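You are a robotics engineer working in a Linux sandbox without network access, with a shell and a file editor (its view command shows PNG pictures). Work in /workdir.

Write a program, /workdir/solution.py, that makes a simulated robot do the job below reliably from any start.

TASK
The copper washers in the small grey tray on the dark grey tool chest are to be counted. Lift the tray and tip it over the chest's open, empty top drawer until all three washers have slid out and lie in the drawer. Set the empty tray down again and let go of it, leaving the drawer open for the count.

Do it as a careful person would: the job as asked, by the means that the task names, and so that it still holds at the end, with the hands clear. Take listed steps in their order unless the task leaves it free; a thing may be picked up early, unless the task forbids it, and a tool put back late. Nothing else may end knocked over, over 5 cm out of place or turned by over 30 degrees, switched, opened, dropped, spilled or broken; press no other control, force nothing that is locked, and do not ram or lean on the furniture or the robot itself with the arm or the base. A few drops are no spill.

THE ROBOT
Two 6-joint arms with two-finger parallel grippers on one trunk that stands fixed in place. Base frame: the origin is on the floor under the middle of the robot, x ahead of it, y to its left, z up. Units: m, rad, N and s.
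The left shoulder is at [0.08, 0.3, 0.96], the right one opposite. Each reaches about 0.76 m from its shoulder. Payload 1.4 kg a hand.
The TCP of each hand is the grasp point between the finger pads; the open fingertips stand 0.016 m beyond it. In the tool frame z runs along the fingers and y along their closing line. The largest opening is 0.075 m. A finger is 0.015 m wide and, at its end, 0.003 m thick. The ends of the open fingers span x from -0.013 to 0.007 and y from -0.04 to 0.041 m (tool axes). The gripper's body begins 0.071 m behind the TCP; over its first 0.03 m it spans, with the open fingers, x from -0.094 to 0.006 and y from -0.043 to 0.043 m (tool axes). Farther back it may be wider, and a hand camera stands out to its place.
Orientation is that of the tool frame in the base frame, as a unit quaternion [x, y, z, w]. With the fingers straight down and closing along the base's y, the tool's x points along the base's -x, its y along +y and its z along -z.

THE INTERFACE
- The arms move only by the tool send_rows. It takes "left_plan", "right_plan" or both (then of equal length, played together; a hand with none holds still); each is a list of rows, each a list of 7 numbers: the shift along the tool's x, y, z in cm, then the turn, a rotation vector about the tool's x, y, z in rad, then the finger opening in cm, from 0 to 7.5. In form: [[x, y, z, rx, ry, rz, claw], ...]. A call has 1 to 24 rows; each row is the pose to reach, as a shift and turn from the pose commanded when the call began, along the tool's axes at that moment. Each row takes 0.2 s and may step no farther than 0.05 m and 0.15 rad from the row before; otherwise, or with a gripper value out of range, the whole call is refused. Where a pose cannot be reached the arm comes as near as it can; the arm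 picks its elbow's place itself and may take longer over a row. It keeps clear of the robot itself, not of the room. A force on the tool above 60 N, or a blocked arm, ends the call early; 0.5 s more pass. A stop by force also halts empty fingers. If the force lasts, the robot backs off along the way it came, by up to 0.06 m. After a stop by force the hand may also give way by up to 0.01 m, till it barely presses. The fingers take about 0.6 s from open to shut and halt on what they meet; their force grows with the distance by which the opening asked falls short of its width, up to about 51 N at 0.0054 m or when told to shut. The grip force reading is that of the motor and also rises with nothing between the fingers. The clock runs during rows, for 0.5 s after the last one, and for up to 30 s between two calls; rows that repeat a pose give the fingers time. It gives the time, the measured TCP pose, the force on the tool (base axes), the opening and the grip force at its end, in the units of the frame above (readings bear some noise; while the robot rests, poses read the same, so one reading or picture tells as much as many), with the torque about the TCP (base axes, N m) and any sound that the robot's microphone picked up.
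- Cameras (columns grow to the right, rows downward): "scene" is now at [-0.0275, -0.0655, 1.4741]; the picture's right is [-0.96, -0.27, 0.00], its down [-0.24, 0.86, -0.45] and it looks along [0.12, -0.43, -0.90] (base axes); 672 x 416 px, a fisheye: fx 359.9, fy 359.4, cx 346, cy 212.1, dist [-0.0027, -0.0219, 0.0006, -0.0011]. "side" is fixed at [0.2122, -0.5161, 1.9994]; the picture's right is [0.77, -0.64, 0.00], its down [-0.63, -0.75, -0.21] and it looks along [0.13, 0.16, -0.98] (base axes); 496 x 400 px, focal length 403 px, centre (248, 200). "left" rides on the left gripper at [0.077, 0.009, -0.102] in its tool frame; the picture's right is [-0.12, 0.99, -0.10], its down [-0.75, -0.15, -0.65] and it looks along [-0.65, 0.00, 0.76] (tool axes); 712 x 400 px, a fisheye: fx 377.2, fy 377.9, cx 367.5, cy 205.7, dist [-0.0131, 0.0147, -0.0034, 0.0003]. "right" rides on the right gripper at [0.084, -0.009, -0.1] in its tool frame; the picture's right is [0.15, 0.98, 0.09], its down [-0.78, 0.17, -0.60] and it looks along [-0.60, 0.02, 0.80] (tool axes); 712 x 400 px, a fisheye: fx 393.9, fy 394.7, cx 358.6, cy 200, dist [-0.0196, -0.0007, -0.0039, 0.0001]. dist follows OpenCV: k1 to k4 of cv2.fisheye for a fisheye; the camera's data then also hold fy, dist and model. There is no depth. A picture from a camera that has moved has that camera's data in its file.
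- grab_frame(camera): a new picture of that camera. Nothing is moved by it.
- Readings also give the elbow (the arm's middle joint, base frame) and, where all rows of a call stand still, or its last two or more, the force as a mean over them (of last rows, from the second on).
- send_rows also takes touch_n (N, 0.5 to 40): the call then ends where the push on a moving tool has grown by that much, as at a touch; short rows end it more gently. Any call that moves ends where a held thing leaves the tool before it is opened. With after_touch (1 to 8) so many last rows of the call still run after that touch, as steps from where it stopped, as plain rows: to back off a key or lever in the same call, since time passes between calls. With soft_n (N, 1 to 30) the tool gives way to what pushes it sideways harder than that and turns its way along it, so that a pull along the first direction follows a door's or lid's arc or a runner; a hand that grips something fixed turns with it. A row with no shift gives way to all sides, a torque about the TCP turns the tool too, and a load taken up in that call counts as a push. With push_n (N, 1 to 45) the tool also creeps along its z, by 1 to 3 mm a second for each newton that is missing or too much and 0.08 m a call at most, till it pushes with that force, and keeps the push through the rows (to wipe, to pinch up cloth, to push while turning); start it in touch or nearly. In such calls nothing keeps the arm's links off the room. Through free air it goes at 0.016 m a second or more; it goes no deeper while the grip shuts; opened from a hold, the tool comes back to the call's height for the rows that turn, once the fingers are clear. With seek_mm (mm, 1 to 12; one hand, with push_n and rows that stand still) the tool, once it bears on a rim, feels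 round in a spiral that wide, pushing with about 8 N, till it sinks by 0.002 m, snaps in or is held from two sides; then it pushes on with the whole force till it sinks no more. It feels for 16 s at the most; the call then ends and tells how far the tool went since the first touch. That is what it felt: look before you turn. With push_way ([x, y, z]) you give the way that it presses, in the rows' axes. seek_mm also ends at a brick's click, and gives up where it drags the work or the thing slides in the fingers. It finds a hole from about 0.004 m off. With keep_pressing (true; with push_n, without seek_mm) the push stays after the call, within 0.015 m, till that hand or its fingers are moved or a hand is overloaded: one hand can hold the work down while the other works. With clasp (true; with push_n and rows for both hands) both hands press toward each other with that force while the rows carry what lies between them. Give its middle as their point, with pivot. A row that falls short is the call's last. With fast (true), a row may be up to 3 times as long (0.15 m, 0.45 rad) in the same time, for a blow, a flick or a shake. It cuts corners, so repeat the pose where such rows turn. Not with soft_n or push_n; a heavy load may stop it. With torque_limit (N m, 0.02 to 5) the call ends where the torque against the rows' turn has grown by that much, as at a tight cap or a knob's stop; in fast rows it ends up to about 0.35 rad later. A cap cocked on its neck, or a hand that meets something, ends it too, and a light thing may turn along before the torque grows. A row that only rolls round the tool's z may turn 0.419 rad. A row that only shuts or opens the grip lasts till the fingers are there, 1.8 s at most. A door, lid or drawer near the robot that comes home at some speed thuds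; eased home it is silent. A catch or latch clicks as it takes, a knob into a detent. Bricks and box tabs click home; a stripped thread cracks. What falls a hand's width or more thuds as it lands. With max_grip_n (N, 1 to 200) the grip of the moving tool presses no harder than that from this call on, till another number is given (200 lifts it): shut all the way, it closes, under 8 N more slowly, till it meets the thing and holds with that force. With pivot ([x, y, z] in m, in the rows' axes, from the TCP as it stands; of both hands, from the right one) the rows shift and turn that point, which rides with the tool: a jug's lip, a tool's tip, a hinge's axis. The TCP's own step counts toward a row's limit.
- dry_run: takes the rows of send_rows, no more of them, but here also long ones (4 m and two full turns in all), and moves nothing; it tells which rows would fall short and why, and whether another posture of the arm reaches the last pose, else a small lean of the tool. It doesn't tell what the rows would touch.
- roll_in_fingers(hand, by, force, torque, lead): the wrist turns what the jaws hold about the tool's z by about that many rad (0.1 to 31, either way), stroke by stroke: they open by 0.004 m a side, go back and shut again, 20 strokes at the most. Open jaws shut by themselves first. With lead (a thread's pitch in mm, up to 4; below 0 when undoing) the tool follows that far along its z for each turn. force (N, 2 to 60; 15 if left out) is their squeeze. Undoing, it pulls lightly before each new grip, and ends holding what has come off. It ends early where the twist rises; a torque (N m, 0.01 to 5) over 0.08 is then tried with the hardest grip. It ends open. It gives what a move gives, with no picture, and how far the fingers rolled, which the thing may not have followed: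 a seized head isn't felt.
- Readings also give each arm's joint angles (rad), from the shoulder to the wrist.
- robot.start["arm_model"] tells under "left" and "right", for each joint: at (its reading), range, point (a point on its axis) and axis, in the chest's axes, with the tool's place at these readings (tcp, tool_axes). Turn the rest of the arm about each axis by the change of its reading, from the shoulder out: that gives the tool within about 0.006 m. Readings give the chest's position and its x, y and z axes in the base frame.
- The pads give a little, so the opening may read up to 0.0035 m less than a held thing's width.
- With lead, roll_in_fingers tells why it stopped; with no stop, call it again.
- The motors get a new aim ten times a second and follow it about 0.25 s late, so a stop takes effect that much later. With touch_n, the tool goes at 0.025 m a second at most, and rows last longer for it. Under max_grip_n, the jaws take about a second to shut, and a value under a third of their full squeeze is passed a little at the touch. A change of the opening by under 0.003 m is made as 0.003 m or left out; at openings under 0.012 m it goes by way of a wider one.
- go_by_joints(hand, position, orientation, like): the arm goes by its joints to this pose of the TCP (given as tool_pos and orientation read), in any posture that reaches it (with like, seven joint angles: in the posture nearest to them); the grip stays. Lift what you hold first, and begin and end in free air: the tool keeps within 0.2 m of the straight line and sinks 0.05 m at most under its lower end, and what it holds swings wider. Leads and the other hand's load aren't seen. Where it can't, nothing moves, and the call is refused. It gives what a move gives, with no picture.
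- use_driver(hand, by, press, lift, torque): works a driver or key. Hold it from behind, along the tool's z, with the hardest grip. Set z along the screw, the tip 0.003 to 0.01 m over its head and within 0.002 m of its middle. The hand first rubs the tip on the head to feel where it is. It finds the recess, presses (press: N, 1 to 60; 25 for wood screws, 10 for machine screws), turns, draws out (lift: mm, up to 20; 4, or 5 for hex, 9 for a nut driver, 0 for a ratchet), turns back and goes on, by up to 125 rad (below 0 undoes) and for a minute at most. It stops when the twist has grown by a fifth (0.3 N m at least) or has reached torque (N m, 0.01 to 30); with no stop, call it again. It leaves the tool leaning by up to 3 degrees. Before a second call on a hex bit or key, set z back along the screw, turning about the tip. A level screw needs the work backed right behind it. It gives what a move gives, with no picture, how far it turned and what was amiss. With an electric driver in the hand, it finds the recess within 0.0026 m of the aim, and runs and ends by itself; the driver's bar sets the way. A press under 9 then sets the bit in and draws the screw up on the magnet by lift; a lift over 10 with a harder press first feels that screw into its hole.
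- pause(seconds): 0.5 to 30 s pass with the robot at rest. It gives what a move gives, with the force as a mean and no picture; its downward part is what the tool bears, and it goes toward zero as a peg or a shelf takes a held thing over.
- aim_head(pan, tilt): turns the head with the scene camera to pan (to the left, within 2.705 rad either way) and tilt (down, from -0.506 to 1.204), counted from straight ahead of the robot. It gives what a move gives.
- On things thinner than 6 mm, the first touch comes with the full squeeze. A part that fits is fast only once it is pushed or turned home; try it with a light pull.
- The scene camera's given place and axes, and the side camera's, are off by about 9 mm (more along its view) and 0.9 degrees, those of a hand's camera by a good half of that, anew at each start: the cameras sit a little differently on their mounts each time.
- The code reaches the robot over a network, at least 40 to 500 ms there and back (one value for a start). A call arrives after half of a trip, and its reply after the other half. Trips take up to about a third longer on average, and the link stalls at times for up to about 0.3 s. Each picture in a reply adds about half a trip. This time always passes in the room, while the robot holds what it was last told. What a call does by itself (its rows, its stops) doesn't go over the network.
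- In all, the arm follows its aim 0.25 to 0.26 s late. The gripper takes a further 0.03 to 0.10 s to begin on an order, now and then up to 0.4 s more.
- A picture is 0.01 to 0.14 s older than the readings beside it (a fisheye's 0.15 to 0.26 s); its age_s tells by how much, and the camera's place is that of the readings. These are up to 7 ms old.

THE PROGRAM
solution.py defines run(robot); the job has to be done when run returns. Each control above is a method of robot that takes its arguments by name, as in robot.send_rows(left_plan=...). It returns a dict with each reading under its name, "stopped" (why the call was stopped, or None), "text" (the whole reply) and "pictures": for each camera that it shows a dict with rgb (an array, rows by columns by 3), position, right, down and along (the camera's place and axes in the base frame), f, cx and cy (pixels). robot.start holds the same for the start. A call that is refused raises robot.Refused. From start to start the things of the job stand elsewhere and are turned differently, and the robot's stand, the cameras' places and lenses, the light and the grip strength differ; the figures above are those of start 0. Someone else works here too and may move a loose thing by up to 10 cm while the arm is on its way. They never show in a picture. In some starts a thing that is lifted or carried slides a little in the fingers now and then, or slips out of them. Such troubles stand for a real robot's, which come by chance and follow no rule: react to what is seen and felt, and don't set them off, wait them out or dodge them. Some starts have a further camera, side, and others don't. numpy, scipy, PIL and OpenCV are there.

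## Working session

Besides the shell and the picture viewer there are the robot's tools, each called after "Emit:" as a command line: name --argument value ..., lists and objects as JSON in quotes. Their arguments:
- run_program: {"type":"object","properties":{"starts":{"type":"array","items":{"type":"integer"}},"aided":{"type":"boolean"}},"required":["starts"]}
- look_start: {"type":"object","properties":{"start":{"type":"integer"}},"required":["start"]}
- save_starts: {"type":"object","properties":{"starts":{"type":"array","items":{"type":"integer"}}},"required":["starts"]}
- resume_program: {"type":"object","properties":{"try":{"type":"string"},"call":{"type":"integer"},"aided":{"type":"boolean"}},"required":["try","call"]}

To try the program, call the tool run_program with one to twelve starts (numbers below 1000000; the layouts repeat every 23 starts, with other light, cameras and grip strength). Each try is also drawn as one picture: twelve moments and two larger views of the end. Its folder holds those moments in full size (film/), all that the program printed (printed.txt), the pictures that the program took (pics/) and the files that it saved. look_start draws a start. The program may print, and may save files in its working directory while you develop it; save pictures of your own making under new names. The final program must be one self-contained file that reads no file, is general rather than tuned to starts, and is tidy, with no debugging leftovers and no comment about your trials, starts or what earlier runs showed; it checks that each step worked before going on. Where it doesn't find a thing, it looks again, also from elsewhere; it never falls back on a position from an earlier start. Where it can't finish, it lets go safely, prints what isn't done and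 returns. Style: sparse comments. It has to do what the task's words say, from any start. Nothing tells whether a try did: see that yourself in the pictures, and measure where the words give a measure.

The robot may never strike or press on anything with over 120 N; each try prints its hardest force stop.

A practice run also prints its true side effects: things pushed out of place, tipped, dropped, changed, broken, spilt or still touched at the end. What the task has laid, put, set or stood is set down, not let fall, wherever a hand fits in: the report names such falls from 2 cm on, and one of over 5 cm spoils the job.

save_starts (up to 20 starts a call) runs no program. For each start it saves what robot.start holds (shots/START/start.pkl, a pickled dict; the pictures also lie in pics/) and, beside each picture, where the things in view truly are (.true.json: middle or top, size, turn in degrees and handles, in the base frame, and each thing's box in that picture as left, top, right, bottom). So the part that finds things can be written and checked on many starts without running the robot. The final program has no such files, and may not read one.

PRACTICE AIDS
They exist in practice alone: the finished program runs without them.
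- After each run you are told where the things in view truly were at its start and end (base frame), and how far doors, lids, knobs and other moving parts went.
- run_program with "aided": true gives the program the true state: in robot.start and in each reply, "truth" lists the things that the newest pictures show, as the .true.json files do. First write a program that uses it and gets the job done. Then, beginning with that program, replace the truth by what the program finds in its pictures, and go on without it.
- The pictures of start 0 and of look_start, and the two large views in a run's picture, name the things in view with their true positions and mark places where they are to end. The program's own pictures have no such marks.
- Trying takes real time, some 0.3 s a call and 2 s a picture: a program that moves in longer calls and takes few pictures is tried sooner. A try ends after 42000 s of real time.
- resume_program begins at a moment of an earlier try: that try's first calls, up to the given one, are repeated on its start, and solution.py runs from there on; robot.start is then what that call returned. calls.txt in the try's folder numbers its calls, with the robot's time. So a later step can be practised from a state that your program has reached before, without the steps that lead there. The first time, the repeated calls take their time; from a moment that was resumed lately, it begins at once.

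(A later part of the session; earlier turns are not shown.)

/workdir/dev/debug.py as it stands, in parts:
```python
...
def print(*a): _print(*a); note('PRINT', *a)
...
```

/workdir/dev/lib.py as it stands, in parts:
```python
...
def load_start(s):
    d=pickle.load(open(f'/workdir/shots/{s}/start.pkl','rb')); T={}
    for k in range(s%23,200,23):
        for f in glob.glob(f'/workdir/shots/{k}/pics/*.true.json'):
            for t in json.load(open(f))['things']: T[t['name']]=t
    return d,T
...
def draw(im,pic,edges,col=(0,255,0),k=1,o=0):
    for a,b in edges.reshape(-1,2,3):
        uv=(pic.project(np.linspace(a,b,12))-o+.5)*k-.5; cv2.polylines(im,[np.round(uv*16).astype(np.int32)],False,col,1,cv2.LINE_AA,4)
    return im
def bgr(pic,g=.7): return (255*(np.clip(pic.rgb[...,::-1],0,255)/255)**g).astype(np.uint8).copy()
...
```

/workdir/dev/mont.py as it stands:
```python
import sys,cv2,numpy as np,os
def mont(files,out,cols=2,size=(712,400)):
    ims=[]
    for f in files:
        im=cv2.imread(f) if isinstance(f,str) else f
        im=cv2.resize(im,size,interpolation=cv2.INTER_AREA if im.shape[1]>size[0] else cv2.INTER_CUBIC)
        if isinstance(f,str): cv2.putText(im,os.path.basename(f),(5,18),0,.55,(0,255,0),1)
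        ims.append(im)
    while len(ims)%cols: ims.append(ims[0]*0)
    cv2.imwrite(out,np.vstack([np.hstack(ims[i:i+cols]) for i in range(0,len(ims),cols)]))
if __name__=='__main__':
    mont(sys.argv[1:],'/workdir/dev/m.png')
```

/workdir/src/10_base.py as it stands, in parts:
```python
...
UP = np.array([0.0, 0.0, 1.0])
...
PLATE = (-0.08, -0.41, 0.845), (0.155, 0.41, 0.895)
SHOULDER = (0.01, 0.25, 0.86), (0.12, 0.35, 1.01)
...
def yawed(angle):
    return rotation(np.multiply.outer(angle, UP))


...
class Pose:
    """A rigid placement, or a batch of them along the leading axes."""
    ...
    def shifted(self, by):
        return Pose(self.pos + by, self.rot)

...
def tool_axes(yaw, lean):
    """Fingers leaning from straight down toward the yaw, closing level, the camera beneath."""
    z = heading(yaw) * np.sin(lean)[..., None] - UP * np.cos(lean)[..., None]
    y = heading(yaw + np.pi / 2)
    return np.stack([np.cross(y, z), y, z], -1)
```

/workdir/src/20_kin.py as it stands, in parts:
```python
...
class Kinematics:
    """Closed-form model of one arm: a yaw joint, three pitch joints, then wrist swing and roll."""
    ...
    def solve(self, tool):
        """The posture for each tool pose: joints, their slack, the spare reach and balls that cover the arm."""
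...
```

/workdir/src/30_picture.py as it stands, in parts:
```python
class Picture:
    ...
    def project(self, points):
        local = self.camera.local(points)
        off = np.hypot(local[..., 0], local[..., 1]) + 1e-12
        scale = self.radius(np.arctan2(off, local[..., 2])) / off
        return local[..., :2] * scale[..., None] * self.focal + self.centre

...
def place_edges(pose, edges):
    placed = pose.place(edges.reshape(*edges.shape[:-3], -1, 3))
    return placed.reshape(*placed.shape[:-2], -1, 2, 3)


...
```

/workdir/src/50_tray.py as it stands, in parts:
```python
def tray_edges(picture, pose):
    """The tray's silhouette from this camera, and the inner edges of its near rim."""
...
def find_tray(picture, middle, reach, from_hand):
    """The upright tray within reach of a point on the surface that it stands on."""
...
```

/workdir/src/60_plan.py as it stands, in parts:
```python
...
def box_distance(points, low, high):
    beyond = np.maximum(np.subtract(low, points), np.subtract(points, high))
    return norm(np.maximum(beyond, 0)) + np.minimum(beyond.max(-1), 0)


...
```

```bash
cd /workdir && cat src/80_job.py dev/debug.py dev/build.py dev/lib.py
```

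```text
class Job:
    def __init__(self, robot):
        self.robot = robot
        self.arms = [Arm(robot, hand) for hand in ("left", "right")]
        self.chest = self.clutter = self.planner = self.grip = self.home = None
        self.scene_error = np.zeros(3)
        self.skew = Pose(np.zeros(3))  # from true poses on the top to the arm's readings
        self.way_back, self.failed_grips = [], []
        self.emptied, self.put_down = False, True

    def glance(self):
        picture = Picture(self.robot.grab_frame(camera="scene")["pictures"]["scene"])
        hide_robot(picture, [arm.model.solve(arm.tool) for arm in self.arms])
        return picture

    def overview(self, pan):
        """The head's view past the parked arms; to either side it takes two postures of the arm there."""
        for arm in self.arms:
            arm.park()
        self.robot.aim_head(pan=pan, tilt=0.9)
        self.robot.pause(seconds=0.5)
        picture = self.glance()
        if abs(pan) > 0.5:
            arm = self.arms[pan < 0]
            arm.park(across=True)
            picture, first = self.glance(), picture
            picture.fill_from(first)
            arm.park()
        return picture

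    def survey(self):
        """A picture of the chest, which is searched for all round if it isn't known yet."""
        if self.chest:
            return self.overview(self.chest.pan)
        facing = self.robot.start["head pan, tilt"][0]
        found = []
        for pan in [*sorted((0.0, 1.15, -1.15), key=lambda pan: abs(pan - facing)), 0.6, -0.6, 1.8, -1.8]:
            picture = self.overview(pan)
            chest = find_chest(picture)
            note("chest", pan, chest.quality, chest.pose.pos, np.degrees(chest.pose.yaw), chest.gap, pic=picture, edges=place_edges(chest.pose, np.concatenate([TOP_EDGES, DRAWER_EDGES - [0, chest.gap, 0]])))  #DBG
            chest.pan, chest.quality = pan, chest.quality + 0.1 * bool(spot_tray(picture, chest))
            found.append(chest)
            if chest.quality > 0.33:
                self.chest = chest
                return picture
        best = max(found, key=lambda chest: chest.quality)
        if best.quality < 0.24:
            raise Stuck("the chest with its open drawer is nowhere to be seen")
        self.chest = best
        return self.overview(best.pan)

    def planner_for(self, arm):
        return Planner(arm.model, self.chest.pose.shifted(-self.scene_error), self.chest.gap, self.clutter)

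    def choose_arm(self, tray):
        planners = [self.planner_for(arm) for arm in self.arms]
        grasps = [planner.grasp(tray, self.failed_grips) for planner in planners]
        costs = np.array([grasp.cost for grasp in grasps])
        if np.ptp(costs) < 5:
            costs += [planner.pour(tray @ grasp.grip, grasp.grip, TIPS).cost for planner, grasp in zip(planners, grasps)]
        self.arm, self.planner = self.arms[costs.argmin()], planners[costs.argmin()]

    def on_top(self, tray):
        return tray.pos[2] > self.chest.pose.pos[2] + DRAWER_FLOOR / 2

    def look_at(self, point, side=0):
        view = self.planner.viewpoint(point, self.arm.mount, side)
        self.arm.opening = WIDE_OPEN
        self.arm.swing(view)
        self.arm.settle(view, 0.008, tries=1)
        return self.arm.look(calibrate=True)

    def sight(self, point):
        """Looks for the tray round a point with the hand's camera, and again from either side while in doubt."""
        for side, enough in ((0, 0.8), (1, 0.75), (-1, 0.7)):
            picture = self.look_at(point, side)
            tray = find_tray(picture, point, 0.15, from_hand=True)[0]
            note("sight", tray.quality, tray.pos, np.degrees([tray.yaw, tray.tilt]), washers_in_tray(picture, tray), pic=picture, tray=tray)  #DBG
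            if tray.quality < 0.55:
                break
            if tray.quality > enough:
                self.emptied = self.emptied and not washers_in_tray(picture, tray)
                return SimpleNamespace(picture=picture, read=tray, true=self.arm.levelling(tray) @ tray)
            point = np.r_[tray.pos[:2], point[2]]
        return None

    def find(self):
        picture = self.survey()
        spotted = spot_tray(picture, self.chest)
        self.clutter = find_clutter(picture, self.chest.pose, spotted)
        note("spotted", spotted and (spotted.quality, self.chest.pose.local(spotted.pos)), pic=picture, tray=spotted, points=self.chest.pose.place(self.clutter))  #DBG
        if spotted:
            expected = spotted.shifted(-self.scene_error)
            self.choose_arm(expected)
            tray = self.sight(expected.pos)
            if tray:
                self.register(tray, spotted)
                return tray
        else:
            self.arm = min(self.arms, key=lambda arm: norm(arm.model.base - self.chest.pose.pos))
            self.planner = self.planner_for(self.arm)
        for (y, z), x in product(((0.1, 0), (-self.chest.gap / 2, DRAWER_FLOOR)), (0.12, -0.1)):
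            tray = self.sight(self.planner.top.place([(x, y, z)])[0])
            if tray:
                return tray
        raise Setback("the tray is not to be seen on the chest or in the drawer")

    def register(self, tray, spotted):
        """Corrects the head's estimate of the chest by the hand's closer view."""
        error = spotted.pos - tray.true.pos
        if norm(error[:2]) > 0.06 or abs(wrap(spotted.yaw - tray.true.yaw, np.pi)) > 0.25:
            raise Setback("the tray is no longer where it was first seen")
        if self.on_top(spotted):
            top = refit_top(tray.picture, self.chest.pose.shifted(tray.read.pos - spotted.pos + error / 2), tray.read)
            note("top", top.quality, error, self.chest.pose.pos - (tray.true @ tray.read.inverse() @ top.pose).pos)  #DBG
            if top.quality > 0.33:
                error[:2] = (self.chest.pose.pos - (tray.true @ tray.read.inverse() @ top.pose).pos)[:2]
            self.scene_error = error
            self.planner = self.planner_for(self.arm)

    def close_look(self, tray, calibrate):
        picture = self.arm.look(calibrate)
        seen = refit_tray(picture, tray, free_modes(picture, tray, 0.007, 0.007, 0.015))
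        note("close", seen.quality, 1000 * seen.local(self.arm.tool.pos), 1000 * (seen.pos - tray.pos), pic=picture, tray=seen)  #DBG
        if seen.quality < 0.4 or norm(seen.pos - tray.pos) > 0.035:
            raise Setback("the tray is no longer under the hand")
        return seen

    def pick_up(self, found):
        arm, tray = self.arm, found.read
        grasp = self.planner.grasp(found.true, self.failed_grips)
        note("grasp", arm.hand, grasp.strain, 1000 * grasp.grip.pos, 180 - np.degrees(grasp.grip.tilt))  #DBG
        if grasp.strain > 25:
            raise Setback("the tray is out of reach")
        grip = grasp.grip
        arm.opening = AJAR
        arm.swing((tray @ grip).shifted(self.planner.way_up(found.true @ grip)))
        back = 0.025 * self.on_top(found.true) * np.cross(UP, grip.rot[:, 1])
        arm.settle(tray @ grip.shifted(0.048 * UP + back), 0.006)
        tray = self.close_look(tray, calibrate=True)
        arm.settle(tray @ grip.shifted(0.033 * UP), 0.004)
        arm.settle(tray @ grip, 0.002)
        tray = self.close_look(tray, calibrate=False)
        arm.settle(tray @ grip, 0.004, tries=3)
        miss = tray.local(arm.tool.pos) - grip.pos
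        arm.grip(0)
        note("shut", arm.gap, 1000 * miss)  #DBG
        if not arm.holding or arm.gap > 0.005:
            self.failed_grips.append(grip)
            arm.grip(AJAR)
            raise Setback("the fingers did not close on the tray's wall")
        self.grip = grip.shifted(miss - grip.rot[:, 1] * (miss @ grip.rot[:, 1]))
        self.put_down = False
        skew = arm.tool @ (found.true @ self.grip).inverse()
        if self.on_top(found.true):
            self.skew, self.home = skew, self.home or found.true
            lifted, out = self.planner.way_out(found.true, self.grip)
            arm.settle(skew @ lifted, 0.008, tries=3)
            self.check_grip()
            arm.line(arm.aim.shifted(out.pos - lifted.pos), 0.025)
        else:
            arm.settle(arm.tool.shifted(self.planner.way_up(arm.tool)), 0.01, tries=2)

    def check_grip(self):
        """Sees whether the tray has slid in the fingers, and takes its new place if so."""
        picture = self.arm.look()
        tray = self.arm.tool @ self.grip.inverse()
        fits = [refit_tray(picture, tray, held_modes(self.arm.tool, tray, size)) for size in (1, 3)]
        seen = fits[int(fits[1].quality > fits[0].quality + 0.08)]
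        note("held", [f.quality for f in fits], 1000 * seen.local(self.arm.tool.pos), 180 - np.degrees((seen.inverse() @ self.arm.tool).tilt), pic=picture, tray=seen)  #DBG
        if seen.quality > 0.45:
            self.grip = seen.inverse() @ self.arm.tool

    def pour(self):
        arm = self.arm
        for tips in (TIPS, np.r_[TIPS, 2.35, 2.55]):
            self.check_grip()
            start = arm.aim
            plan = self.planner.pour(start, self.grip, tips)
            note("pour", plan.strain, plan.cost)  #DBG
            if plan.strain > 12:
                self.failed_grips.append(self.grip)
                return
            self.way_back = [start, *plan.tools]
            gentle = int(np.searchsorted(tips, np.pi / 2))
            arm.swing(*plan.tools[:gentle])
            for tool in plan.tools[gentle:]:
                arm.swing(tool)
            arm.follow([arm.aim] * 2)
            note("tipped", pic=arm.look())  #DBG
            arm.swing(*self.way_back[-2::-1])
            self.way_back, self.emptied = [], True
            if not self.washers_left():
                return
            self.emptied = False

    def washers_left(self):
        """Shows the held tray to the head's camera."""
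        self.arm.swing(self.planner.showing(self.arm.aim, self.grip, self.chest.eye))
        picture = self.glance()
        expected = (self.arm.tool @ self.grip.inverse()).shifted(self.scene_error)
        tray = fit_tray(picture, expected, level_modes(0.012, 0.06), (3.0, 1.5, 0.8))
        note("show", tray.quality, tray.pos - expected.pos, washers_in_tray(picture, tray), pic=picture, tray=tray)  #DBG
        return tray.quality > 0.3 and washers_in_tray(picture, tray)

    def set_down(self):
        arm = self.arm
        self.check_grip()
        place = self.planner.place(self.home or self.planner.top, self.grip)
        lifted, out = self.planner.way_out(place, self.grip)
        arm.swing((self.skew @ out).shifted(0.01 * UP))
        arm.settle(self.skew @ out, 0.012, tries=2)
        arm.line(arm.aim.shifted((lifted.pos - out.pos) * [1, 1, 0]), 0.025)
        self.check_grip()
        goal = self.skew @ place @ self.grip
        arm.settle(Pose(np.r_[goal.pos[:2], max(arm.tool.pos[2] - 0.01, goal.pos[2] + 0.02)], goal.rot), 0.005, tries=2)
        arm.settle(goal.shifted(0.003 * UP), 0.004, tries=3)
        for _ in range(6):
            height = arm.tool.pos[2]
            arm.line(arm.aim.shifted(-0.012 * UP), 0.006)
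            note("down", 1000 * (arm.tool.pos - goal.pos), 1000 * (arm.aim.pos - arm.tool.pos)[2])  #DBG
            if height - arm.tool.pos[2] < 0.003 and arm.tool.pos[2] - arm.aim.pos[2] > 0.012:
                break
        else:
            raise Setback("the tray did not come to rest on the top")
        arm.line(arm.aim.shifted(0.01 * UP))
        arm.grip(AJAR)
        self.put_down = True
        self.back_off()
        tray = self.sight(place.pos)
        if not tray or not self.on_top(tray.true):
            raise Setback("the tray was not seen standing on the top")

    def back_off(self):
        """Brings the hand up into free air, by the way it came if it is down in the drawer."""
        arm, way = self.arm, self.way_back
        if way:
            nearest = np.argmin([sum(arm.tool.distance(tool)) for tool in way])
            arm.swing(*way[max(nearest - 1, 0)::-1])
            self.way_back = []
        if self.planner and arm.tool.pos[2] < self.planner.top.pos[2] + 0.09:
            arm.settle(arm.tool.shifted(self.planner.way_up(arm.tool)), 0.02, tries=2)

    def count(self):
        """How many washers are to be seen in the drawer, from the head or else from the hand."""
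        seen = washers_in_drawer(self.overview(self.chest.pan), self.chest.pose, self.chest.gap)
        for x in (-0.08, 0.08):
            if seen < WASHERS:
                picture = self.look_at(self.planner.top.place([(x, -self.chest.gap / 2, DRAWER_FLOOR)])[0])
                seen = max(seen, washers_in_drawer(picture, self.planner.top, self.chest.gap))
        self.arm.park()
        return seen

    def do(self):
        for arm in self.arms:
            arm.line(Pose(np.r_[arm.tool.pos[:2], max(arm.tool.pos[2], 1.02)], tool_axes(0.0, 0.25)))
        for _ in range(ATTEMPTS):
            try:
                self.back_off()
                if not self.arm.holding:
                    tray = self.find()
                    if self.emptied and self.put_down and self.on_top(tray.true):
                        return
                    self.pick_up(tray)
                if not self.emptied:
                    self.pour()
                self.set_down()
                if self.emptied:
                    return
            except Setback as setback:
                print(f"Trying again: {setback}.")
        raise Stuck("too many attempts failed")

    def give_up(self):
        steps = [self.back_off, *[self.set_down] * self.arm.holding, lambda: self.arm.grip(AJAR), self.back_off, self.arm.park]
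        for step in steps:
            try:
                step()
            except (Setback, self.robot.Refused) as trouble:
                print(f"While letting go: {trouble}.")


def run(robot):
    job = Job(robot)
    try:
        job.do()
        print(f"The tray stands empty on the chest; {job.count()} of {WASHERS} washers are in sight in the drawer.")
    except (Stuck, Setback, robot.Refused) as trouble:
        job.give_up()
        undone = [text for text, done in (("tipping the washers out", job.emptied), ("setting the tray down", job.put_down))
                  if not done]
        print(f"Stopped because {trouble}. Not done: {', '.join(undone) or 'the last check'}.")
import pickle, traceback
_LOG, _NOTES, _STATE = [], [], {}
np.set_printoptions(precision=3, suppress=True, linewidth=200)
def _f(v):
    if isinstance(v, (list, tuple, np.ndarray)): return '[' + ' '.join(_f(x) for x in v) + ']'
    if isinstance(v, (float, np.floating)): return '%.3g' % v if abs(v) >= .1 else '%.3f' % v
    return str(v)
def note(tag, *values, pic=None, tray=None, edges=None, points=None):
    _NOTES.append(f"{_STATE.get('calls', 0)} t{_STATE.get('clock', 0):.0f} {tag} " + ' '.join(map(_f, values)))
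    if pic is None: return
    im = (255 * (np.clip(pic.rgb[..., ::-1], 0, 255) / 255) ** .7).astype(np.uint8).copy()
    if tray: edges = place_edges(tray, np.concatenate(tray_edges(pic, tray)))
    for a, b in ([] if edges is None else edges):
        cv2.polylines(im, [np.round(pic.project(np.linspace(a, b, 12)) * 16).astype(np.int32)], False, (0, 255, 0), 1, cv2.LINE_AA, 4)
    for p in ([] if points is None or not len(points) else pic.project(points)): cv2.circle(im, (int(round(p[0])), int(round(p[1]))), int(len(points) < 9), (0, 255, 255), -1)
    cv2.imwrite('n%02d_%s.jpg' % (len(_NOTES), tag), im)
    _LOG.append(dict(tag=tag, rgb=pic.rgb.astype(np.float16), clear=pic.clear > 0, camera=(pic.camera.pos, pic.camera.rot), focal=pic.focal, centre=pic.centre, dist=pic.dist, tray=tray and (tray.pos, tray.rot), reply=dict(_STATE)))
class _Spy:
    def __init__(self, robot): self.r = robot
    def __getattr__(self, name):
        f = getattr(self.r, name)
        if name in ('start', 'Refused'): return f
        def g(**k):
            r = f(**k); _STATE['calls'] = _STATE.get('calls', 0) + 1
            _STATE.update({a: b for a, b in r.items() if a != 'pictures'})
            extra = [l for l in r['text'].split('\n') if any(w in l for w in ('short', 'reach', 'sound', 'heard', 'thud'))]
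            if r['stopped'] or extra: note('!', name, r['stopped'], str(extra)[:300])
            return r
        return g
_run, _print = run, print
def print(*a): _print(*a); note('PRINT', *a)
def run(robot):
    try: _run(_Spy(robot))
    finally:
        pickle.dump(_LOG, open('notes.pkl', 'wb')); open('notes.txt', 'w').write('\n'.join(_NOTES) + '\n')
import glob,sys
final='final' in sys.argv
parts=[open(f).read().strip('\n') for f in sorted(glob.glob('/workdir/src/*.py'))+([] if final else ['/workdir/dev/debug.py']+sys.argv[1:])]
s='\n\n\n'.join(parts)+'\n'
if final: s=''.join(l for l in s.splitlines(True) if '#DBG' not in l)
compile(s,'s','exec'); open('/workdir/solution.py','w').write(s)
import glob,json,pickle,time,sys,os
for _f in sorted(glob.glob('/workdir/src/*.py')): exec(compile(open(_f).read(),_f,'exec'))
from mont import mont
np.set_printoptions(precision=3,suppress=True,linewidth=200)
def load_start(s):
    d=pickle.load(open(f'/workdir/shots/{s}/start.pkl','rb')); T={}
    for k in range(s%23,200,23):
        for f in glob.glob(f'/workdir/shots/{k}/pics/*.true.json'):
            for t in json.load(open(f))['things']: T[t['name']]=t
    return d,T
def true_chest(T):
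    di=T['grey chest first drawer inside']; yaw=np.radians(di['yaw']); now=T['grey chest first drawer']['now'] if 'grey chest first drawer' in T else .25
    return SimpleNamespace(pose=Pose(np.array(di['top'])+(now-.18)*heading(yaw+np.pi/2)+.151*UP,yawed(yaw)),gap=now-.015)
def true_tray(t):
    if isinstance(t,list): t=[x for x in t if x['name']=='bolt tray'][0]
    return Pose(np.array(t['centre'])-.015*UP,yawed(np.radians(t['yaw'])))
def draw(im,pic,edges,col=(0,255,0),k=1,o=0):
    for a,b in edges.reshape(-1,2,3):
        uv=(pic.project(np.linspace(a,b,12))-o+.5)*k-.5; cv2.polylines(im,[np.round(uv*16).astype(np.int32)],False,col,1,cv2.LINE_AA,4)
    return im
def bgr(pic,g=.7): return (255*(np.clip(pic.rgb[...,::-1],0,255)/255)**g).astype(np.uint8).copy()
def load_data(png):
    d=json.load(open(png[:-4]+'.json')); d['rgb']=cv2.imread(png)[...,::-1].copy(); return d
def logs(pat):
    for f in sorted(glob.glob(f'/workdir/runs/{pat}/log.pkl')):
        yield int(f.split('start')[1].split('/')[0]),pickle.load(open(f,'rb'))
def tool_of(r,h): return Pose(r[h+'_tool_pos'],Rotation.from_quat(r[h+'_orientation']).as_matrix())
def scene_pic(data,start,reply):
    pic=Picture(data); hide_robot(pic,[Kinematics(start,h).solve(tool_of(reply,h)) for h in('left','right')]); return pic
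```

```bash
cd /workdir && cat runs/011_start20/notes.txt; ls runs/011_start20; echo; cat runs/011_start57/notes.txt
```

```text
16 t23 chest 1.15 0.394 [0.283 0.646 0.851] -22.5 0.208
16 t23 spotted [0.87 [0.045 0.113 0.000]]
19 t32 sight 0.939 [0.368 0.732 0.852] [41.7 3.08] 3
19 t32 top 0.334 [-0.005 0.018 0.002] [0.006 -0.004 0.000]
19 t32 grasp left 0.000 [-32.6 -48.5 21.3] 60
23 t37 close 0.832 [-60.2 -46.8 60.8] [1.39 -0.952 12.1]
28 t42 close 0.786 [-34.8 -47.8 22.6] [0.435 0.881 -1.45]
29 t44 shut 0.003 [-2.22 0.667 1.23]
34 t48 held [0.839 0.839] [-33.3 -48.4 21.1] 59.1
35 t50 ! send_rows stopped in row 5 (left hand): the held thing left the tool; the commanded pose is now the measured one []
35 t50 PRINT Trying again: the tray slipped out of the fingers.
45 t67 spotted [0.712 [0.056 0.052 0.000]]
48 t71 sight 0.928 [0.353 0.672 0.851] [42 2.98] 3
48 t71 top 0.387 [-0.004 0.017 0.001] [0.008 0.003 0.002]
48 t71 grasp left 0.000 [-32.6 -48.5 21.3] 60
53 t77 close 0.842 [-59.1 -46 58.7] [1.41 -0.472 11.1]
58 t82 close 0.764 [-34.6 -45.5 21.7] [2.1 -1.32 -1.17]
59 t84 shut 0.003 [-2.09 3.04 0.338]
64 t88 held [0.813 0.813] [-34.4 -48.6 22.1] 59.7
67 t91 held [0.821 0.827] [-35.2 -48.6 23.4] 63.1
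67 t91 pour 0.275 4.38
69 t99 ! send_rows None ['heard: thud']
75 t105 tipped 
77 t113 ! send_rows stopped in row 7 (left hand): the held thing left the tool; the commanded pose is now the measured one ['heard: thud']
77 t113 PRINT Trying again: the tray slipped out of the fingers.
88 t130 spotted None
91 t134 sight 0.31 [0.617 0.831 0.784] [2.66 2.26] 0
94 t138 sight 0.449 [0.256 0.969 0.819] [143 10.1] 2
97 t142 sight 0.87 [0.312 0.547 0.701] [49.8 9.56] 0
97 t142 grasp left 2.88 [-35 48.5 22.3] 55
99 t148 ! send_rows None ["left hand out of reach, approached as far as the arm can: row 9 (row 9: the arm would meet the robot's body; short by 0.011 m and 0.0 rad)"]
100 t149 ! send_rows None ["left hand out of reach, approached as far as the arm can: row 1 (row 1: the arm would meet the robot's body; short by 0.012 m and 0.0 rad)"]
105 t153 close 0.361 [-61.9 42.7 135] [-3.7 13.6 4.81]
105 t153 PRINT Trying again: the tray is no longer under the hand.
108 t160 ! send_rows None ['left hand out of reach, approached as far as the arm can: row 7 (row 7: joint 4 at its end (1 is at the shoulder); short by 0.02 m and 0.052 rad)']
117 t174 spotted None
120 t178 sight 0.292 [0.607 0.826 0.789] [5.39 1.66] 0
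123 t183 sight 0.45 [0.257 0.968 0.828] [143 7.99] 2
126 t188 sight 0.882 [0.312 0.546 0.7] [49.8 9.21] 0
126 t188 grasp left 3.08 [-35 48.5 22.3] 55
128 t194 ! send_rows None ["left hand out of reach, approached as far as the arm can: row 9 (row 9: the arm would meet the robot's body; short by 0.013 m and 0.0 rad)"]
129 t194 ! send_rows None ["left hand out of reach, approached as far as the arm can: row 1 (row 1: the arm would meet the robot's body; short by 0.008 m and 0.0 rad)"]
134 t198 close 0.366 [-61.5 42.6 135] [-3.62 13.6 5.49]
134 t198 PRINT Trying again: the tray is no longer under the hand.
137 t205 ! send_rows None ['left hand out of reach, approached as far as the arm can: row 7 (row 7: joint 4 at its end (1 is at the shoulder); short by 0.021 m and 0.052 rad)']
146 t220 spotted None
149 t224 sight 0.293 [0.611 0.826 0.788] [5.02 0.885] 0
152 t228 sight 0.465 [0.258 0.966 0.827] [142 7.03] 2
155 t233 sight 0.725 [0.311 0.544 0.699] [49.1 1.86] 0
158 t236 sight 0.74 [0.321 0.555 0.672] [48.6 12.5] 0
161 t240 sight 0.695 [0.3 0.539 0.689] [49.3 0.576] 0
164 t244 sight 0.806 [0.299 0.538 0.686] [47.7 8.95] 0
164 t244 grasp left 2.63 [-35 48.5 22.3] 55
166 t250 ! send_rows None ["left hand out of reach, approached as far as the arm can: row 7 (row 7: the arm would meet the robot's body; short by 0.007 m and 0.0 rad)"]
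167 t251 ! send_rows None ["left hand out of reach, approached as far as the arm can: row 1 (row 1: the arm would meet the robot's body; short by 0.012 m and 0.0 rad)"]
172 t254 close 0.000 [-59.7 46.8 160] [0.000 0.000 0.000]
172 t254 PRINT Trying again: the tray is no longer under the hand.
175 t261 ! send_rows None ['left hand out of reach, approached as far as the arm can: row 6 (row 6: joint 4 at its end (1 is at the shoulder); short by 0.037 m and 0.087 rad)']
184 t276 spotted None
187 t280 sight 0.276 [0.616 0.831 0.782] [5.62 1.67] 0
190 t284 sight 0.447 [0.257 0.965 0.828] [142 6.59] 2
193 t289 sight 0.879 [0.312 0.546 0.701] [49.9 9.25] 0
193 t289 grasp left 4.82 [-35 48.5 22.3] 55
195 t295 ! send_rows None ["left hand out of reach, approached as far as the arm can: row 9 (row 9: the arm would meet the robot's body; short by 0.013 m and 0.0 rad)"]
196 t296 ! send_rows None ["left hand out of reach, approached as far as the arm can: row 1 (row 1: the arm would meet the robot's body; short by 0.007 m and 0.0 rad)"]
201 t300 close 0.36 [-59.9 42.9 135] [-4.57 11.8 5]
201 t300 PRINT Trying again: the tray is no longer under the hand.
204 t307 ! send_rows None ['left hand out of reach, approached as far as the arm can: row 7 (row 7: joint 4 at its end (1 is at the shoulder); short by 0.021 m and 0.052 rad)']
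213 t321 spotted None
216 t326 sight 0.282 [0.602 0.822 0.793] [2.35 1.92] 0
219 t330 sight 0.465 [0.253 0.915 0.813] [133 7.86] 3
222 t334 sight 0.872 [0.312 0.547 0.7] [49.6 9.23] 0
222 t334 grasp left 3.52 [-35 48.5 22.3] 55
224 t341 ! send_rows None ["left hand out of reach, approached as far as the arm can: row 9 (row 9: the arm would meet the robot's body; short by 0.007 m and 0.0 rad)"]
225 t341 ! send_rows None ["left hand out of reach, approached as far as the arm can: row 1 (row 1: the arm would meet the robot's body; short by 0.012 m and 0.0 rad)"]
230 t345 close 0.361 [-62.1 43.5 136] [-3.09 13 5.59]
230 t345 PRINT Trying again: the tray is no longer under the hand.
233 t352 ! send_rows None ['left hand out of reach, approached as far as the arm can: row 7 (row 7: joint 4 at its end (1 is at the shoulder); short by 0.024 m and 0.052 rad)']
242 t366 spotted None
245 t370 sight 0.28 [0.611 0.828 0.786] [5.11 1.08] 0
248 t375 sight 0.46 [0.259 0.964 0.829] [141 6.65] 2
251 t379 sight 0.884 [0.312 0.547 0.7] [49.8 9.56] 0
251 t379 grasp left 5.86 [-35 48.5 22.3] 55
253 t386 ! send_rows None ["left hand out of reach, approached as far as the arm can: row 9 (row 9: the arm would meet the robot's body; short by 0.011 m and 0.0 rad)"]
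254 t386 ! send_rows None ["left hand out of reach, approached as far as the arm can: row 1 (row 1: the arm would meet the robot's body; short by 0.013 m and 0.0 rad)"]
259 t390 close 0.349 [-59.3 43.3 136] [-3.94 12.3 5.6]
259 t390 PRINT Trying again: the tray is no longer under the hand.
263 t398 ! send_rows None ['left hand out of reach, approached as far as the arm can: row 7 (row 7: joint 4 at its end (1 is at the shoulder); short by 0.022 m and 0.052 rad)']
264 t399 PRINT Stopped because too many attempts failed. Not done: tipping the washers out, setting the tray down.
calls.txt
film
film.png
n01_chest.jpg
n02_spotted.jpg
n03_sight.jpg
n06_close.jpg
n07_close.jpg
n09_held.jpg
n12_spotted.jpg
n13_sight.jpg
n16_close.jpg
n17_close.jpg
n19_held.jpg
n20_held.jpg
n23_tipped.jpg
n26_spotted.jpg
n27_sight.jpg
n28_sight.jpg
n29_sight.jpg
n33_close.jpg
n36_spotted.jpg
n37_sight.jpg
n38_sight.jpg
n39_sight.jpg
n43_close.jpg
n46_spotted.jpg
n47_sight.jpg
n48_sight.jpg
n49_sight.jpg
n50_sight.jpg
n51_sight.jpg
n52_sight.jpg
n56_close.jpg
n59_spotted.jpg
n60_sight.jpg
n61_sight.jpg
n62_sight.jpg
n66_close.jpg
n69_spotted.jpg
n70_sight.jpg
n71_sight.jpg
n72_sight.jpg
n76_close.jpg
n79_spotted.jpg
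n80_sight.jpg
n81_sight.jpg
n82_sight.jpg
n86_close.jpg
notes.pkl
notes.txt
pics
printed.txt
solution.py

11 t10 chest 0.000 0.489 [0.718 -0.109 0.836] -108 0.203
11 t10 spotted [0.862 [0.104 0.093 0.000]]
14 t20 sight 0.656 [0.806 -0.198 0.859] [135 10.9] 3
17 t23 sight 0.653 [0.786 -0.199 0.855] [50.5 5.85] 2
20 t27 sight 0.898 [0.778 -0.213 0.866] [142 3.52] 3
20 t27 top 0.463 [0.012 -0.022 -0.014] [0.010 -0.030 -0.014]
20 t27 grasp right 0.000 [25.5 48.5 20.3] 65
24 t32 close 0.834 [46.1 35.9 73.6] [-10.3 -11.8 -3.9]
32 t39 close 0.297 [26.8 44.6 17] [-2.13 -4.3 2.43]
32 t39 PRINT Trying again: the tray is no longer under the hand.
38 t48 spotted [0.847 [0.104 0.092 0.000]]
41 t52 sight 0.888 [0.779 -0.214 0.866] [143 4.08] 3
41 t52 top 0.49 [0.015 -0.024 -0.013] [0.016 -0.024 -0.010]
41 t52 grasp right 0.000 [25.5 48.5 20.3] 65
45 t58 close 0.833 [45.4 31.4 74.3] [-11.9 -9.53 -3.7]
49 t62 close 0.383 [24.8 45.1 19] [-2.25 -4.72 1.12]
49 t62 PRINT Trying again: the tray is no longer under the hand.
56 t72 spotted [0.843 [0.104 0.091 0.000]]
59 t76 sight 0.893 [0.78 -0.214 0.865] [143 4.51] 3
59 t76 top 0.502 [0.016 -0.024 -0.011] [0.018 -0.023 -0.010]
59 t76 grasp right 0.000 [25.5 48.5 20.3] 65
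63 t82 close 0.828 [44.6 31.8 68.9] [-13.1 -9.3 -1.02]
70 t88 close 0.255 [24.9 42.8 18.1] [-2.58 -3.54 2.09]
70 t88 PRINT Trying again: the tray is no longer under the hand.
76 t97 spotted [0.844 [0.104 0.091 0.000]]
79 t101 sight 0.884 [0.779 -0.214 0.865] [142 4.49] 3
79 t101 top 0.493 [0.016 -0.025 -0.011] [0.019 -0.022 -0.009]
79 t101 grasp right 0.000 [25.5 48.5 20.3] 65
83 t107 close 0.83 [46.2 31.3 68.3] [-12.5 -9.99 -0.475]
87 t111 close 0.268 [26.2 41.6 21.6] [-3.24 -3.63 -2.12]
87 t111 PRINT Trying again: the tray is no longer under the hand.
94 t121 spotted [0.849 [0.104 0.091 0.000]]
97 t125 sight 0.89 [0.778 -0.215 0.866] [143 4.35] 3
97 t125 top 0.497 [0.016 -0.024 -0.012] [0.018 -0.023 -0.010]
97 t125 grasp right 0.149 [32.6 48.5 21.3] 60
101 t131 close 0.837 [55.7 35 63.2] [-8.58 -9.6 -2.11]
107 t136 close 0.789 [34.4 43.4 22.1] [0.397 -6.89 2.48]
108 t138 shut 0.002 [1.82 -5.12 0.767]
112 t142 held [0.82 0.821] [34.3 49.6 20.2] 56
115 t145 held [0.737 0.738] [32.6 49.6 22.1] 58.7
115 t145 pour 8.03 20.3
118 t154 ! send_rows None ['heard: thud']
123 t158 tipped 
127 t169 show 0.346 [-0.031 0.005 0.000] 0
129 t170 held [0.783 0.784] [37.4 50.9 18.4] 55.2
133 t176 held [0.797 0.797] [36.3 50.1 18.1] 55.2
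138 t182 down [6.49 1.48 13.7] -45
145 t191 sight 0.884 [0.768 -0.232 0.866] [143 4.22] 0
150 t198 count []
153 t202 count [[-0.019 -0.066 0.003] [-0.063 -0.069 0.003] [-0.032 0.095 0.003]]
155 t207 PRINT The tray stands empty on the chest; 3 of 3 washers are in sight in the drawer.
```

```bash
cd /workdir && cat dev/mm.py; ls runs/011_start57/*.jpg; python dev/mm.py runs/011_start20/{n23_tipped,n26_spotted,n29_sight,n33_close,n56_close,n12_spotted}.jpg
```

```text
import sys; sys.path.insert(0,'/workdir/dev')
from mont import mont
f=sys.argv[1:]; n=len(f)
mont(f,'/workdir/dev/m.png',*((1,(712,400)) if n==1 else (2,(640,380)) if n<=4 else (3,(470,275)) if n<=12 else (4,(380,220))))
runs/011_start57/n01_chest.jpg
runs/011_start57/n02_spotted.jpg
runs/011_start57/n03_sight.jpg
runs/011_start57/n04_sight.jpg
runs/011_start57/n05_sight.jpg
runs/011_start57/n08_close.jpg
runs/011_start57/n09_close.jpg
runs/011_start57/n11_spotted.jpg
runs/011_start57/n12_sight.jpg
runs/011_start57/n15_close.jpg
runs/011_start57/n16_close.jpg
runs/011_start57/n18_spotted.jpg
runs/011_start57/n19_sight.jpg
runs/011_start57/n22_close.jpg
runs/011_start57/n23_close.jpg
runs/011_start57/n25_spotted.jpg
runs/011_start57/n26_sight.jpg
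runs/011_start57/n29_close.jpg
runs/011_start57/n30_close.jpg
runs/011_start57/n32_spotted.jpg
runs/011_start57/n33_sight.jpg
runs/011_start57/n36_close.jpg
runs/011_start57/n37_close.jpg
runs/011_start57/n39_held.jpg
runs/011_start57/n40_held.jpg
runs/011_start57/n43_tipped.jpg
runs/011_start57/n44_show.jpg
runs/011_start57/n45_held.jpg
runs/011_start57/n46_held.jpg
runs/011_start57/n48_sight.jpg
runs/011_start57/n49_count.jpg
runs/011_start57/n50_count.jpg
```

View /workdir/dev/m.png

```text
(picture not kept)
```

```bash
cd /workdir; python dev/mm.py runs/011_start57/{n03_sight,n05_sight,n08_close,n09_close,n23_close,n37_close,n44_show,n49_count,n50_count}.jpg; sed -n 95,110p runs/011_start20/calls.txt | cut -c1-400
```

```text
95 141.7 s send_rows
96 142.5 s send_rows
97 142.6 s grab_frame
98 146.1 s send_rows
99 148.5 s send_rows
100 149.3 s send_rows
101 150.2 s send_rows
102 151.0 s send_rows
103 151.8 s send_rows
104 152.6 s send_rows
105 152.8 s grab_frame
106 157.1 s send_rows
107 157.9 s send_rows
108 159.9 s send_rows
109 161.1 s go_by_joints
110 162.2 s aim_head
```

View /workdir/dev/m.png

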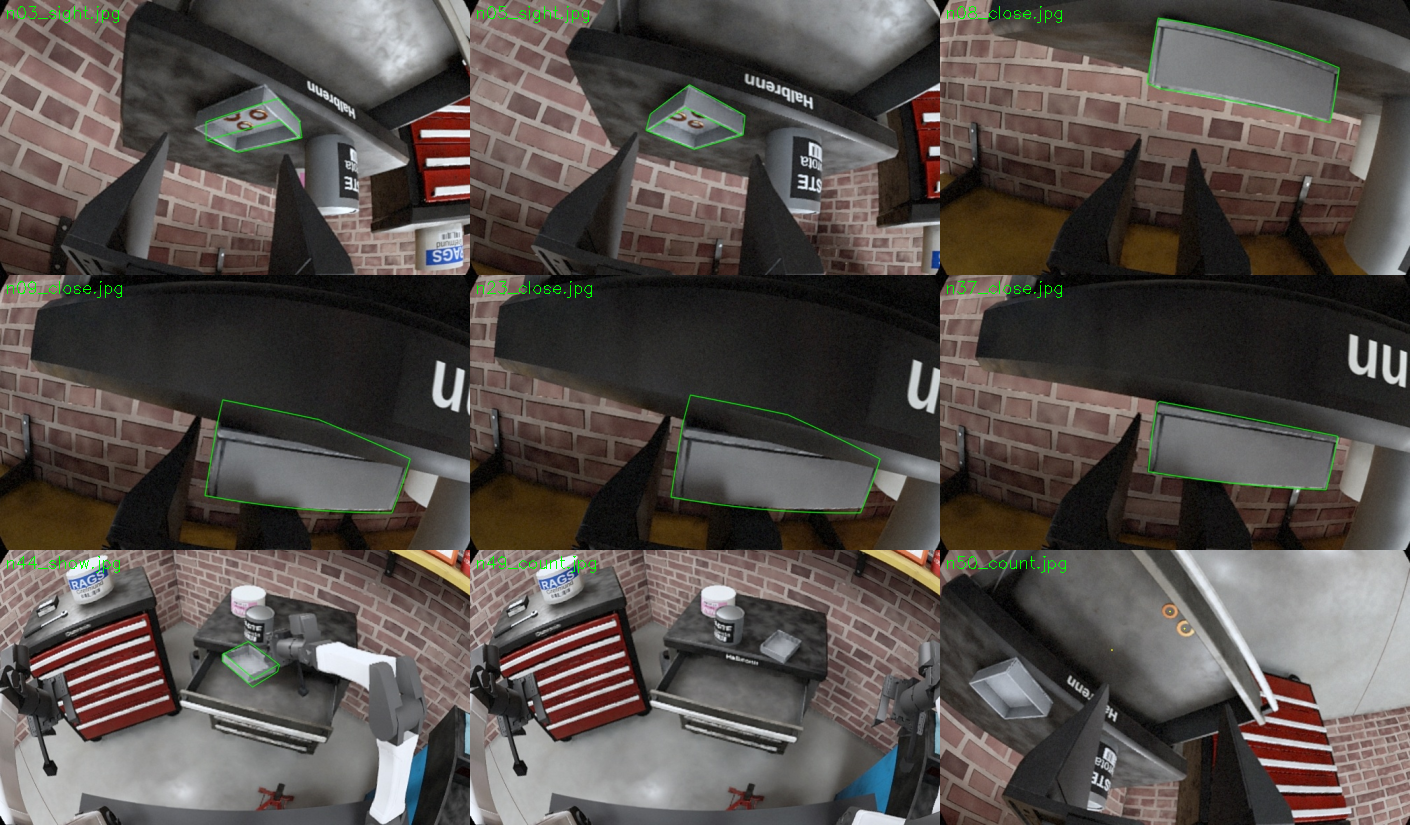

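```bash
cd /workdir && cat >> dev/lib.py <<'EOF'
def note(*a,**k): pass
def notes(run):
    out=[]
    for e in pickle.load(open(f'/workdir/runs/{run}/notes.pkl','rb')):
        p=Picture.__new__(Picture); p.rgb=e['rgb'].astype(np.float32); p.grey=p.rgb.mean(-1); p.camera=Pose(*e['camera']); p.focal=e['focal']; p.centre=e['centre']; p.dist=e['dist']; p.clear=e['clear'].astype(np.float32); p.fields={}
        out.append(SimpleNamespace(tag=e['tag'],pic=p,tray=e['tray'] and Pose(*e['tray']),reply=e['reply']))
    return out
def zoom(pic,tray,half=70,k=4,edges=True,g=.7):
    c=pic.project(tray.pos[None])[0]; o=np.round(c-half).astype(int)
    im=cv2.warpAffine(bgr(pic,g),np.array([[k,0,-o[0]*k+(k-1)/2],[0,k,-o[1]*k+(k-1)/2]],float),(2*half*k,2*half*k),flags=cv2.INTER_CUBIC)
    return draw(im,pic,place_edges(tray,np.concatenate(tray_edges(pic,tray))),k=k,o=o) if edges else im
EOF
cd dev && python - <<'EOF'
from lib import *
sz=set()
for f in glob.glob('/workdir/shots/*/pics/*.true.json'):
    for t in json.load(open(f))['things']:
        if t['name']=='bolt tray': sz.add(tuple(t['size']))
print(sz)
N=notes('011_start20')
S=[n for n in N if n.tag=='sight']
sp=[n for n in N if n.tag=='spotted'][2]
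T=Pose([0.311,0.533,0.698],yawed(np.radians(53)))
ims=[zoom(S[4].pic,S[4].tray,80,3,False),zoom(S[4].pic,S[4].tray,80,3),zoom(sp.pic,T,40,6)]
cv2.imwrite('m.png',np.hstack(ims))
for f in find_tray(sp.pic,T.pos,.3,False)[:3]: print(f.quality,f.pos,np.degrees(f.yaw))
EOF
```

```text
{(0.13, 0.1, 0.03)}
0.43184281251968554 [0.32  0.556 0.698] 53.21444925593993
0.39675791282423206 [0.3   0.551 0.698] 144.20466164621826
0.39675791282423206 [0.3   0.551 0.698] 144.20466164621826
```

View /workdir/dev/m.png

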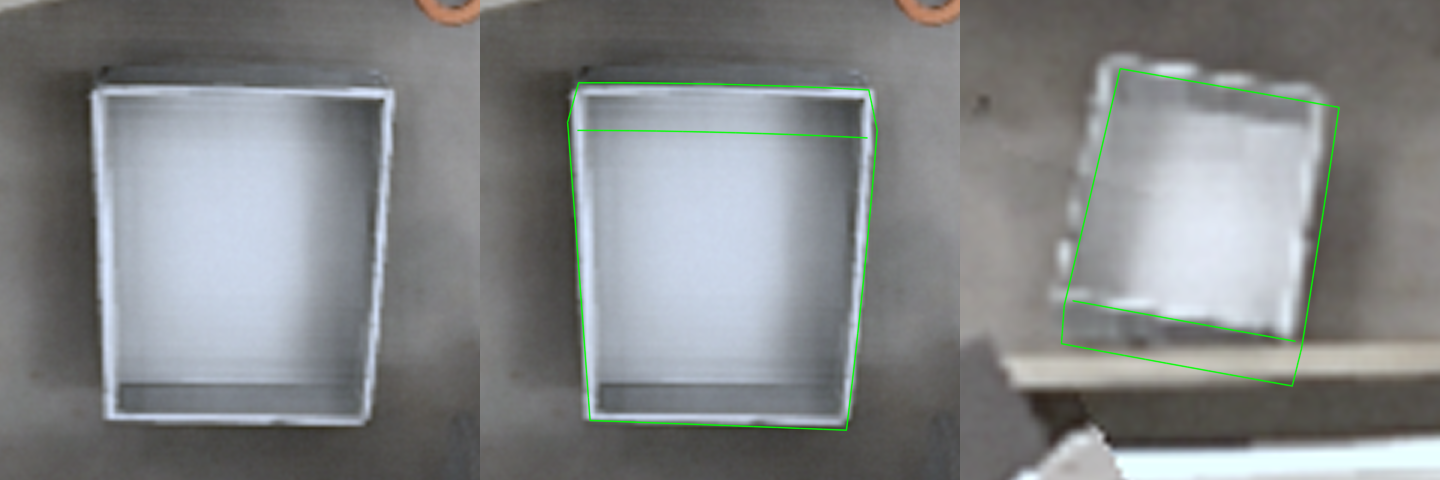

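```bash
cd /workdir/dev && python - <<'EOF'
from lib import *
N=notes('011_start20')
C=[n for n in N if n.tag=='close']
print(C[4].reply.keys()); print(C[4].reply['text'])
d,T=load_start(20)
K=Kinematics(d,'left')
print(np.degrees(K.low),np.degrees(K.high),K.links,K.wrist,K.base)
S=[n for n in N if n.tag=='sight']
tray=S[4].tray
grip=Pose([-.035,.0485,.0223],tool_axes(0.,np.radians(55)))
for h in (.22,.18,.15,.12,.1,.08,.048):
    t=tray@grip.shifted(h*UP); p=K.solve(t)
    dd=[(box_distance(p.balls,*b)-p.radii) for b in (PLATE,SHOULDER)]
    print(h,t.pos,np.degrees(np.pi-t.tilt),[ (round(x.min(),3),x.argmin()) for x in dd],p.slack,np.degrees(p.joints))
print(p.balls[13:],p.radii[13:])
EOF
```

```text
dict_keys(['calls', 'stopped', 'text', 'taken', 'clock', 'left_tool_pos', 'left_orientation', 'left_force', 'left_moment', 'left_finger_gap', 'left_grasp_force', 'left_joint angles', 'left_elbow', 'right_tool_pos', 'right_orientation', 'right_force', 'right_moment', 'right_finger_gap', 'right_grasp_force', 'right_joint angles', 'right_elbow', "left joints allow a turn about the tool's z of", 'chest position', 'chest axes', 'head pan, tilt', "right joints allow a turn about the tool's z of", 'left_mean force', 'right_mean force', 'stopped in row 5 (left hand)', 'heard', 'stopped in row 7 (left hand)', 'left hand out of reach, approached as far as the arm can'])
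taken
[-148.  -88.    2.  -88.    2. -118.] [173. 118. 175.  88. 178. 118.] [0.264 0.252 0.074] [-0.044  0.    -0.166] [0.06 0.3  0.96]
0.22 [0.289 0.571 0.948] 46.18586186469814 [(np.float64(0.079), np.int64(12)), (np.float64(0.12), np.int64(12))] 0.7616858242069062 [-48.122 -10.756 131.359  13.291  93.204  -1.718]
0.18 [0.283 0.568 0.909] 46.18586186469814 [(np.float64(0.051), np.int64(12)), (np.float64(0.114), np.int64(15))] 0.6250366967493584 [-48.622  -8.484 139.188   3.172  92.844  -2.065]
0.15 [0.279 0.566 0.879] 46.18586186469814 [(np.float64(0.04), np.int64(12)), (np.float64(0.094), np.int64(15))] 0.5341874756070562 [-49.013  -5.373 144.394  -5.158  92.562  -2.336]
0.12 [0.274 0.563 0.85 ] 46.18586186469814 [(np.float64(0.036), np.int64(12)), (np.float64(0.078), np.int64(15))] 0.4549576463137468 [-49.418  -0.817 148.933 -14.265  92.27   -2.617]
0.1 [0.271 0.562 0.83 ] 46.18586186469814 [(np.float64(0.033), np.int64(12)), (np.float64(0.071), np.int64(15))] 0.40969216206506776 [-49.697   3.119 151.527 -20.802  92.069  -2.811]
0.08 [0.268 0.56  0.81 ] 46.18586186469814 [(np.float64(0.035), np.int64(12)), (np.float64(0.066), np.int64(15))] 0.3714327716598831 [-49.983   7.813 153.719 -27.695  91.862  -3.009]
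0.048 [0.264 0.558 0.779] 46.18586186469814 [(np.float64(0.043), np.int64(15)), (np.float64(0.062), np.int64(15))] 0.3270675578795119 [-50.456  16.858 156.261 -39.292  91.521  -3.336]
[[0.238 0.516 0.969]
 [0.216 0.489 0.996]
 [0.178 0.443 0.977]
 [0.174 0.439 1.025]
 [0.171 0.434 1.074]
 [0.167 0.43  1.123]
 [0.163 0.425 1.171]
 [0.159 0.421 1.22 ]
 [0.121 0.375 1.213]] [0.042 0.04  0.048 0.037 0.037 0.037 0.037 0.05  0.052]
```

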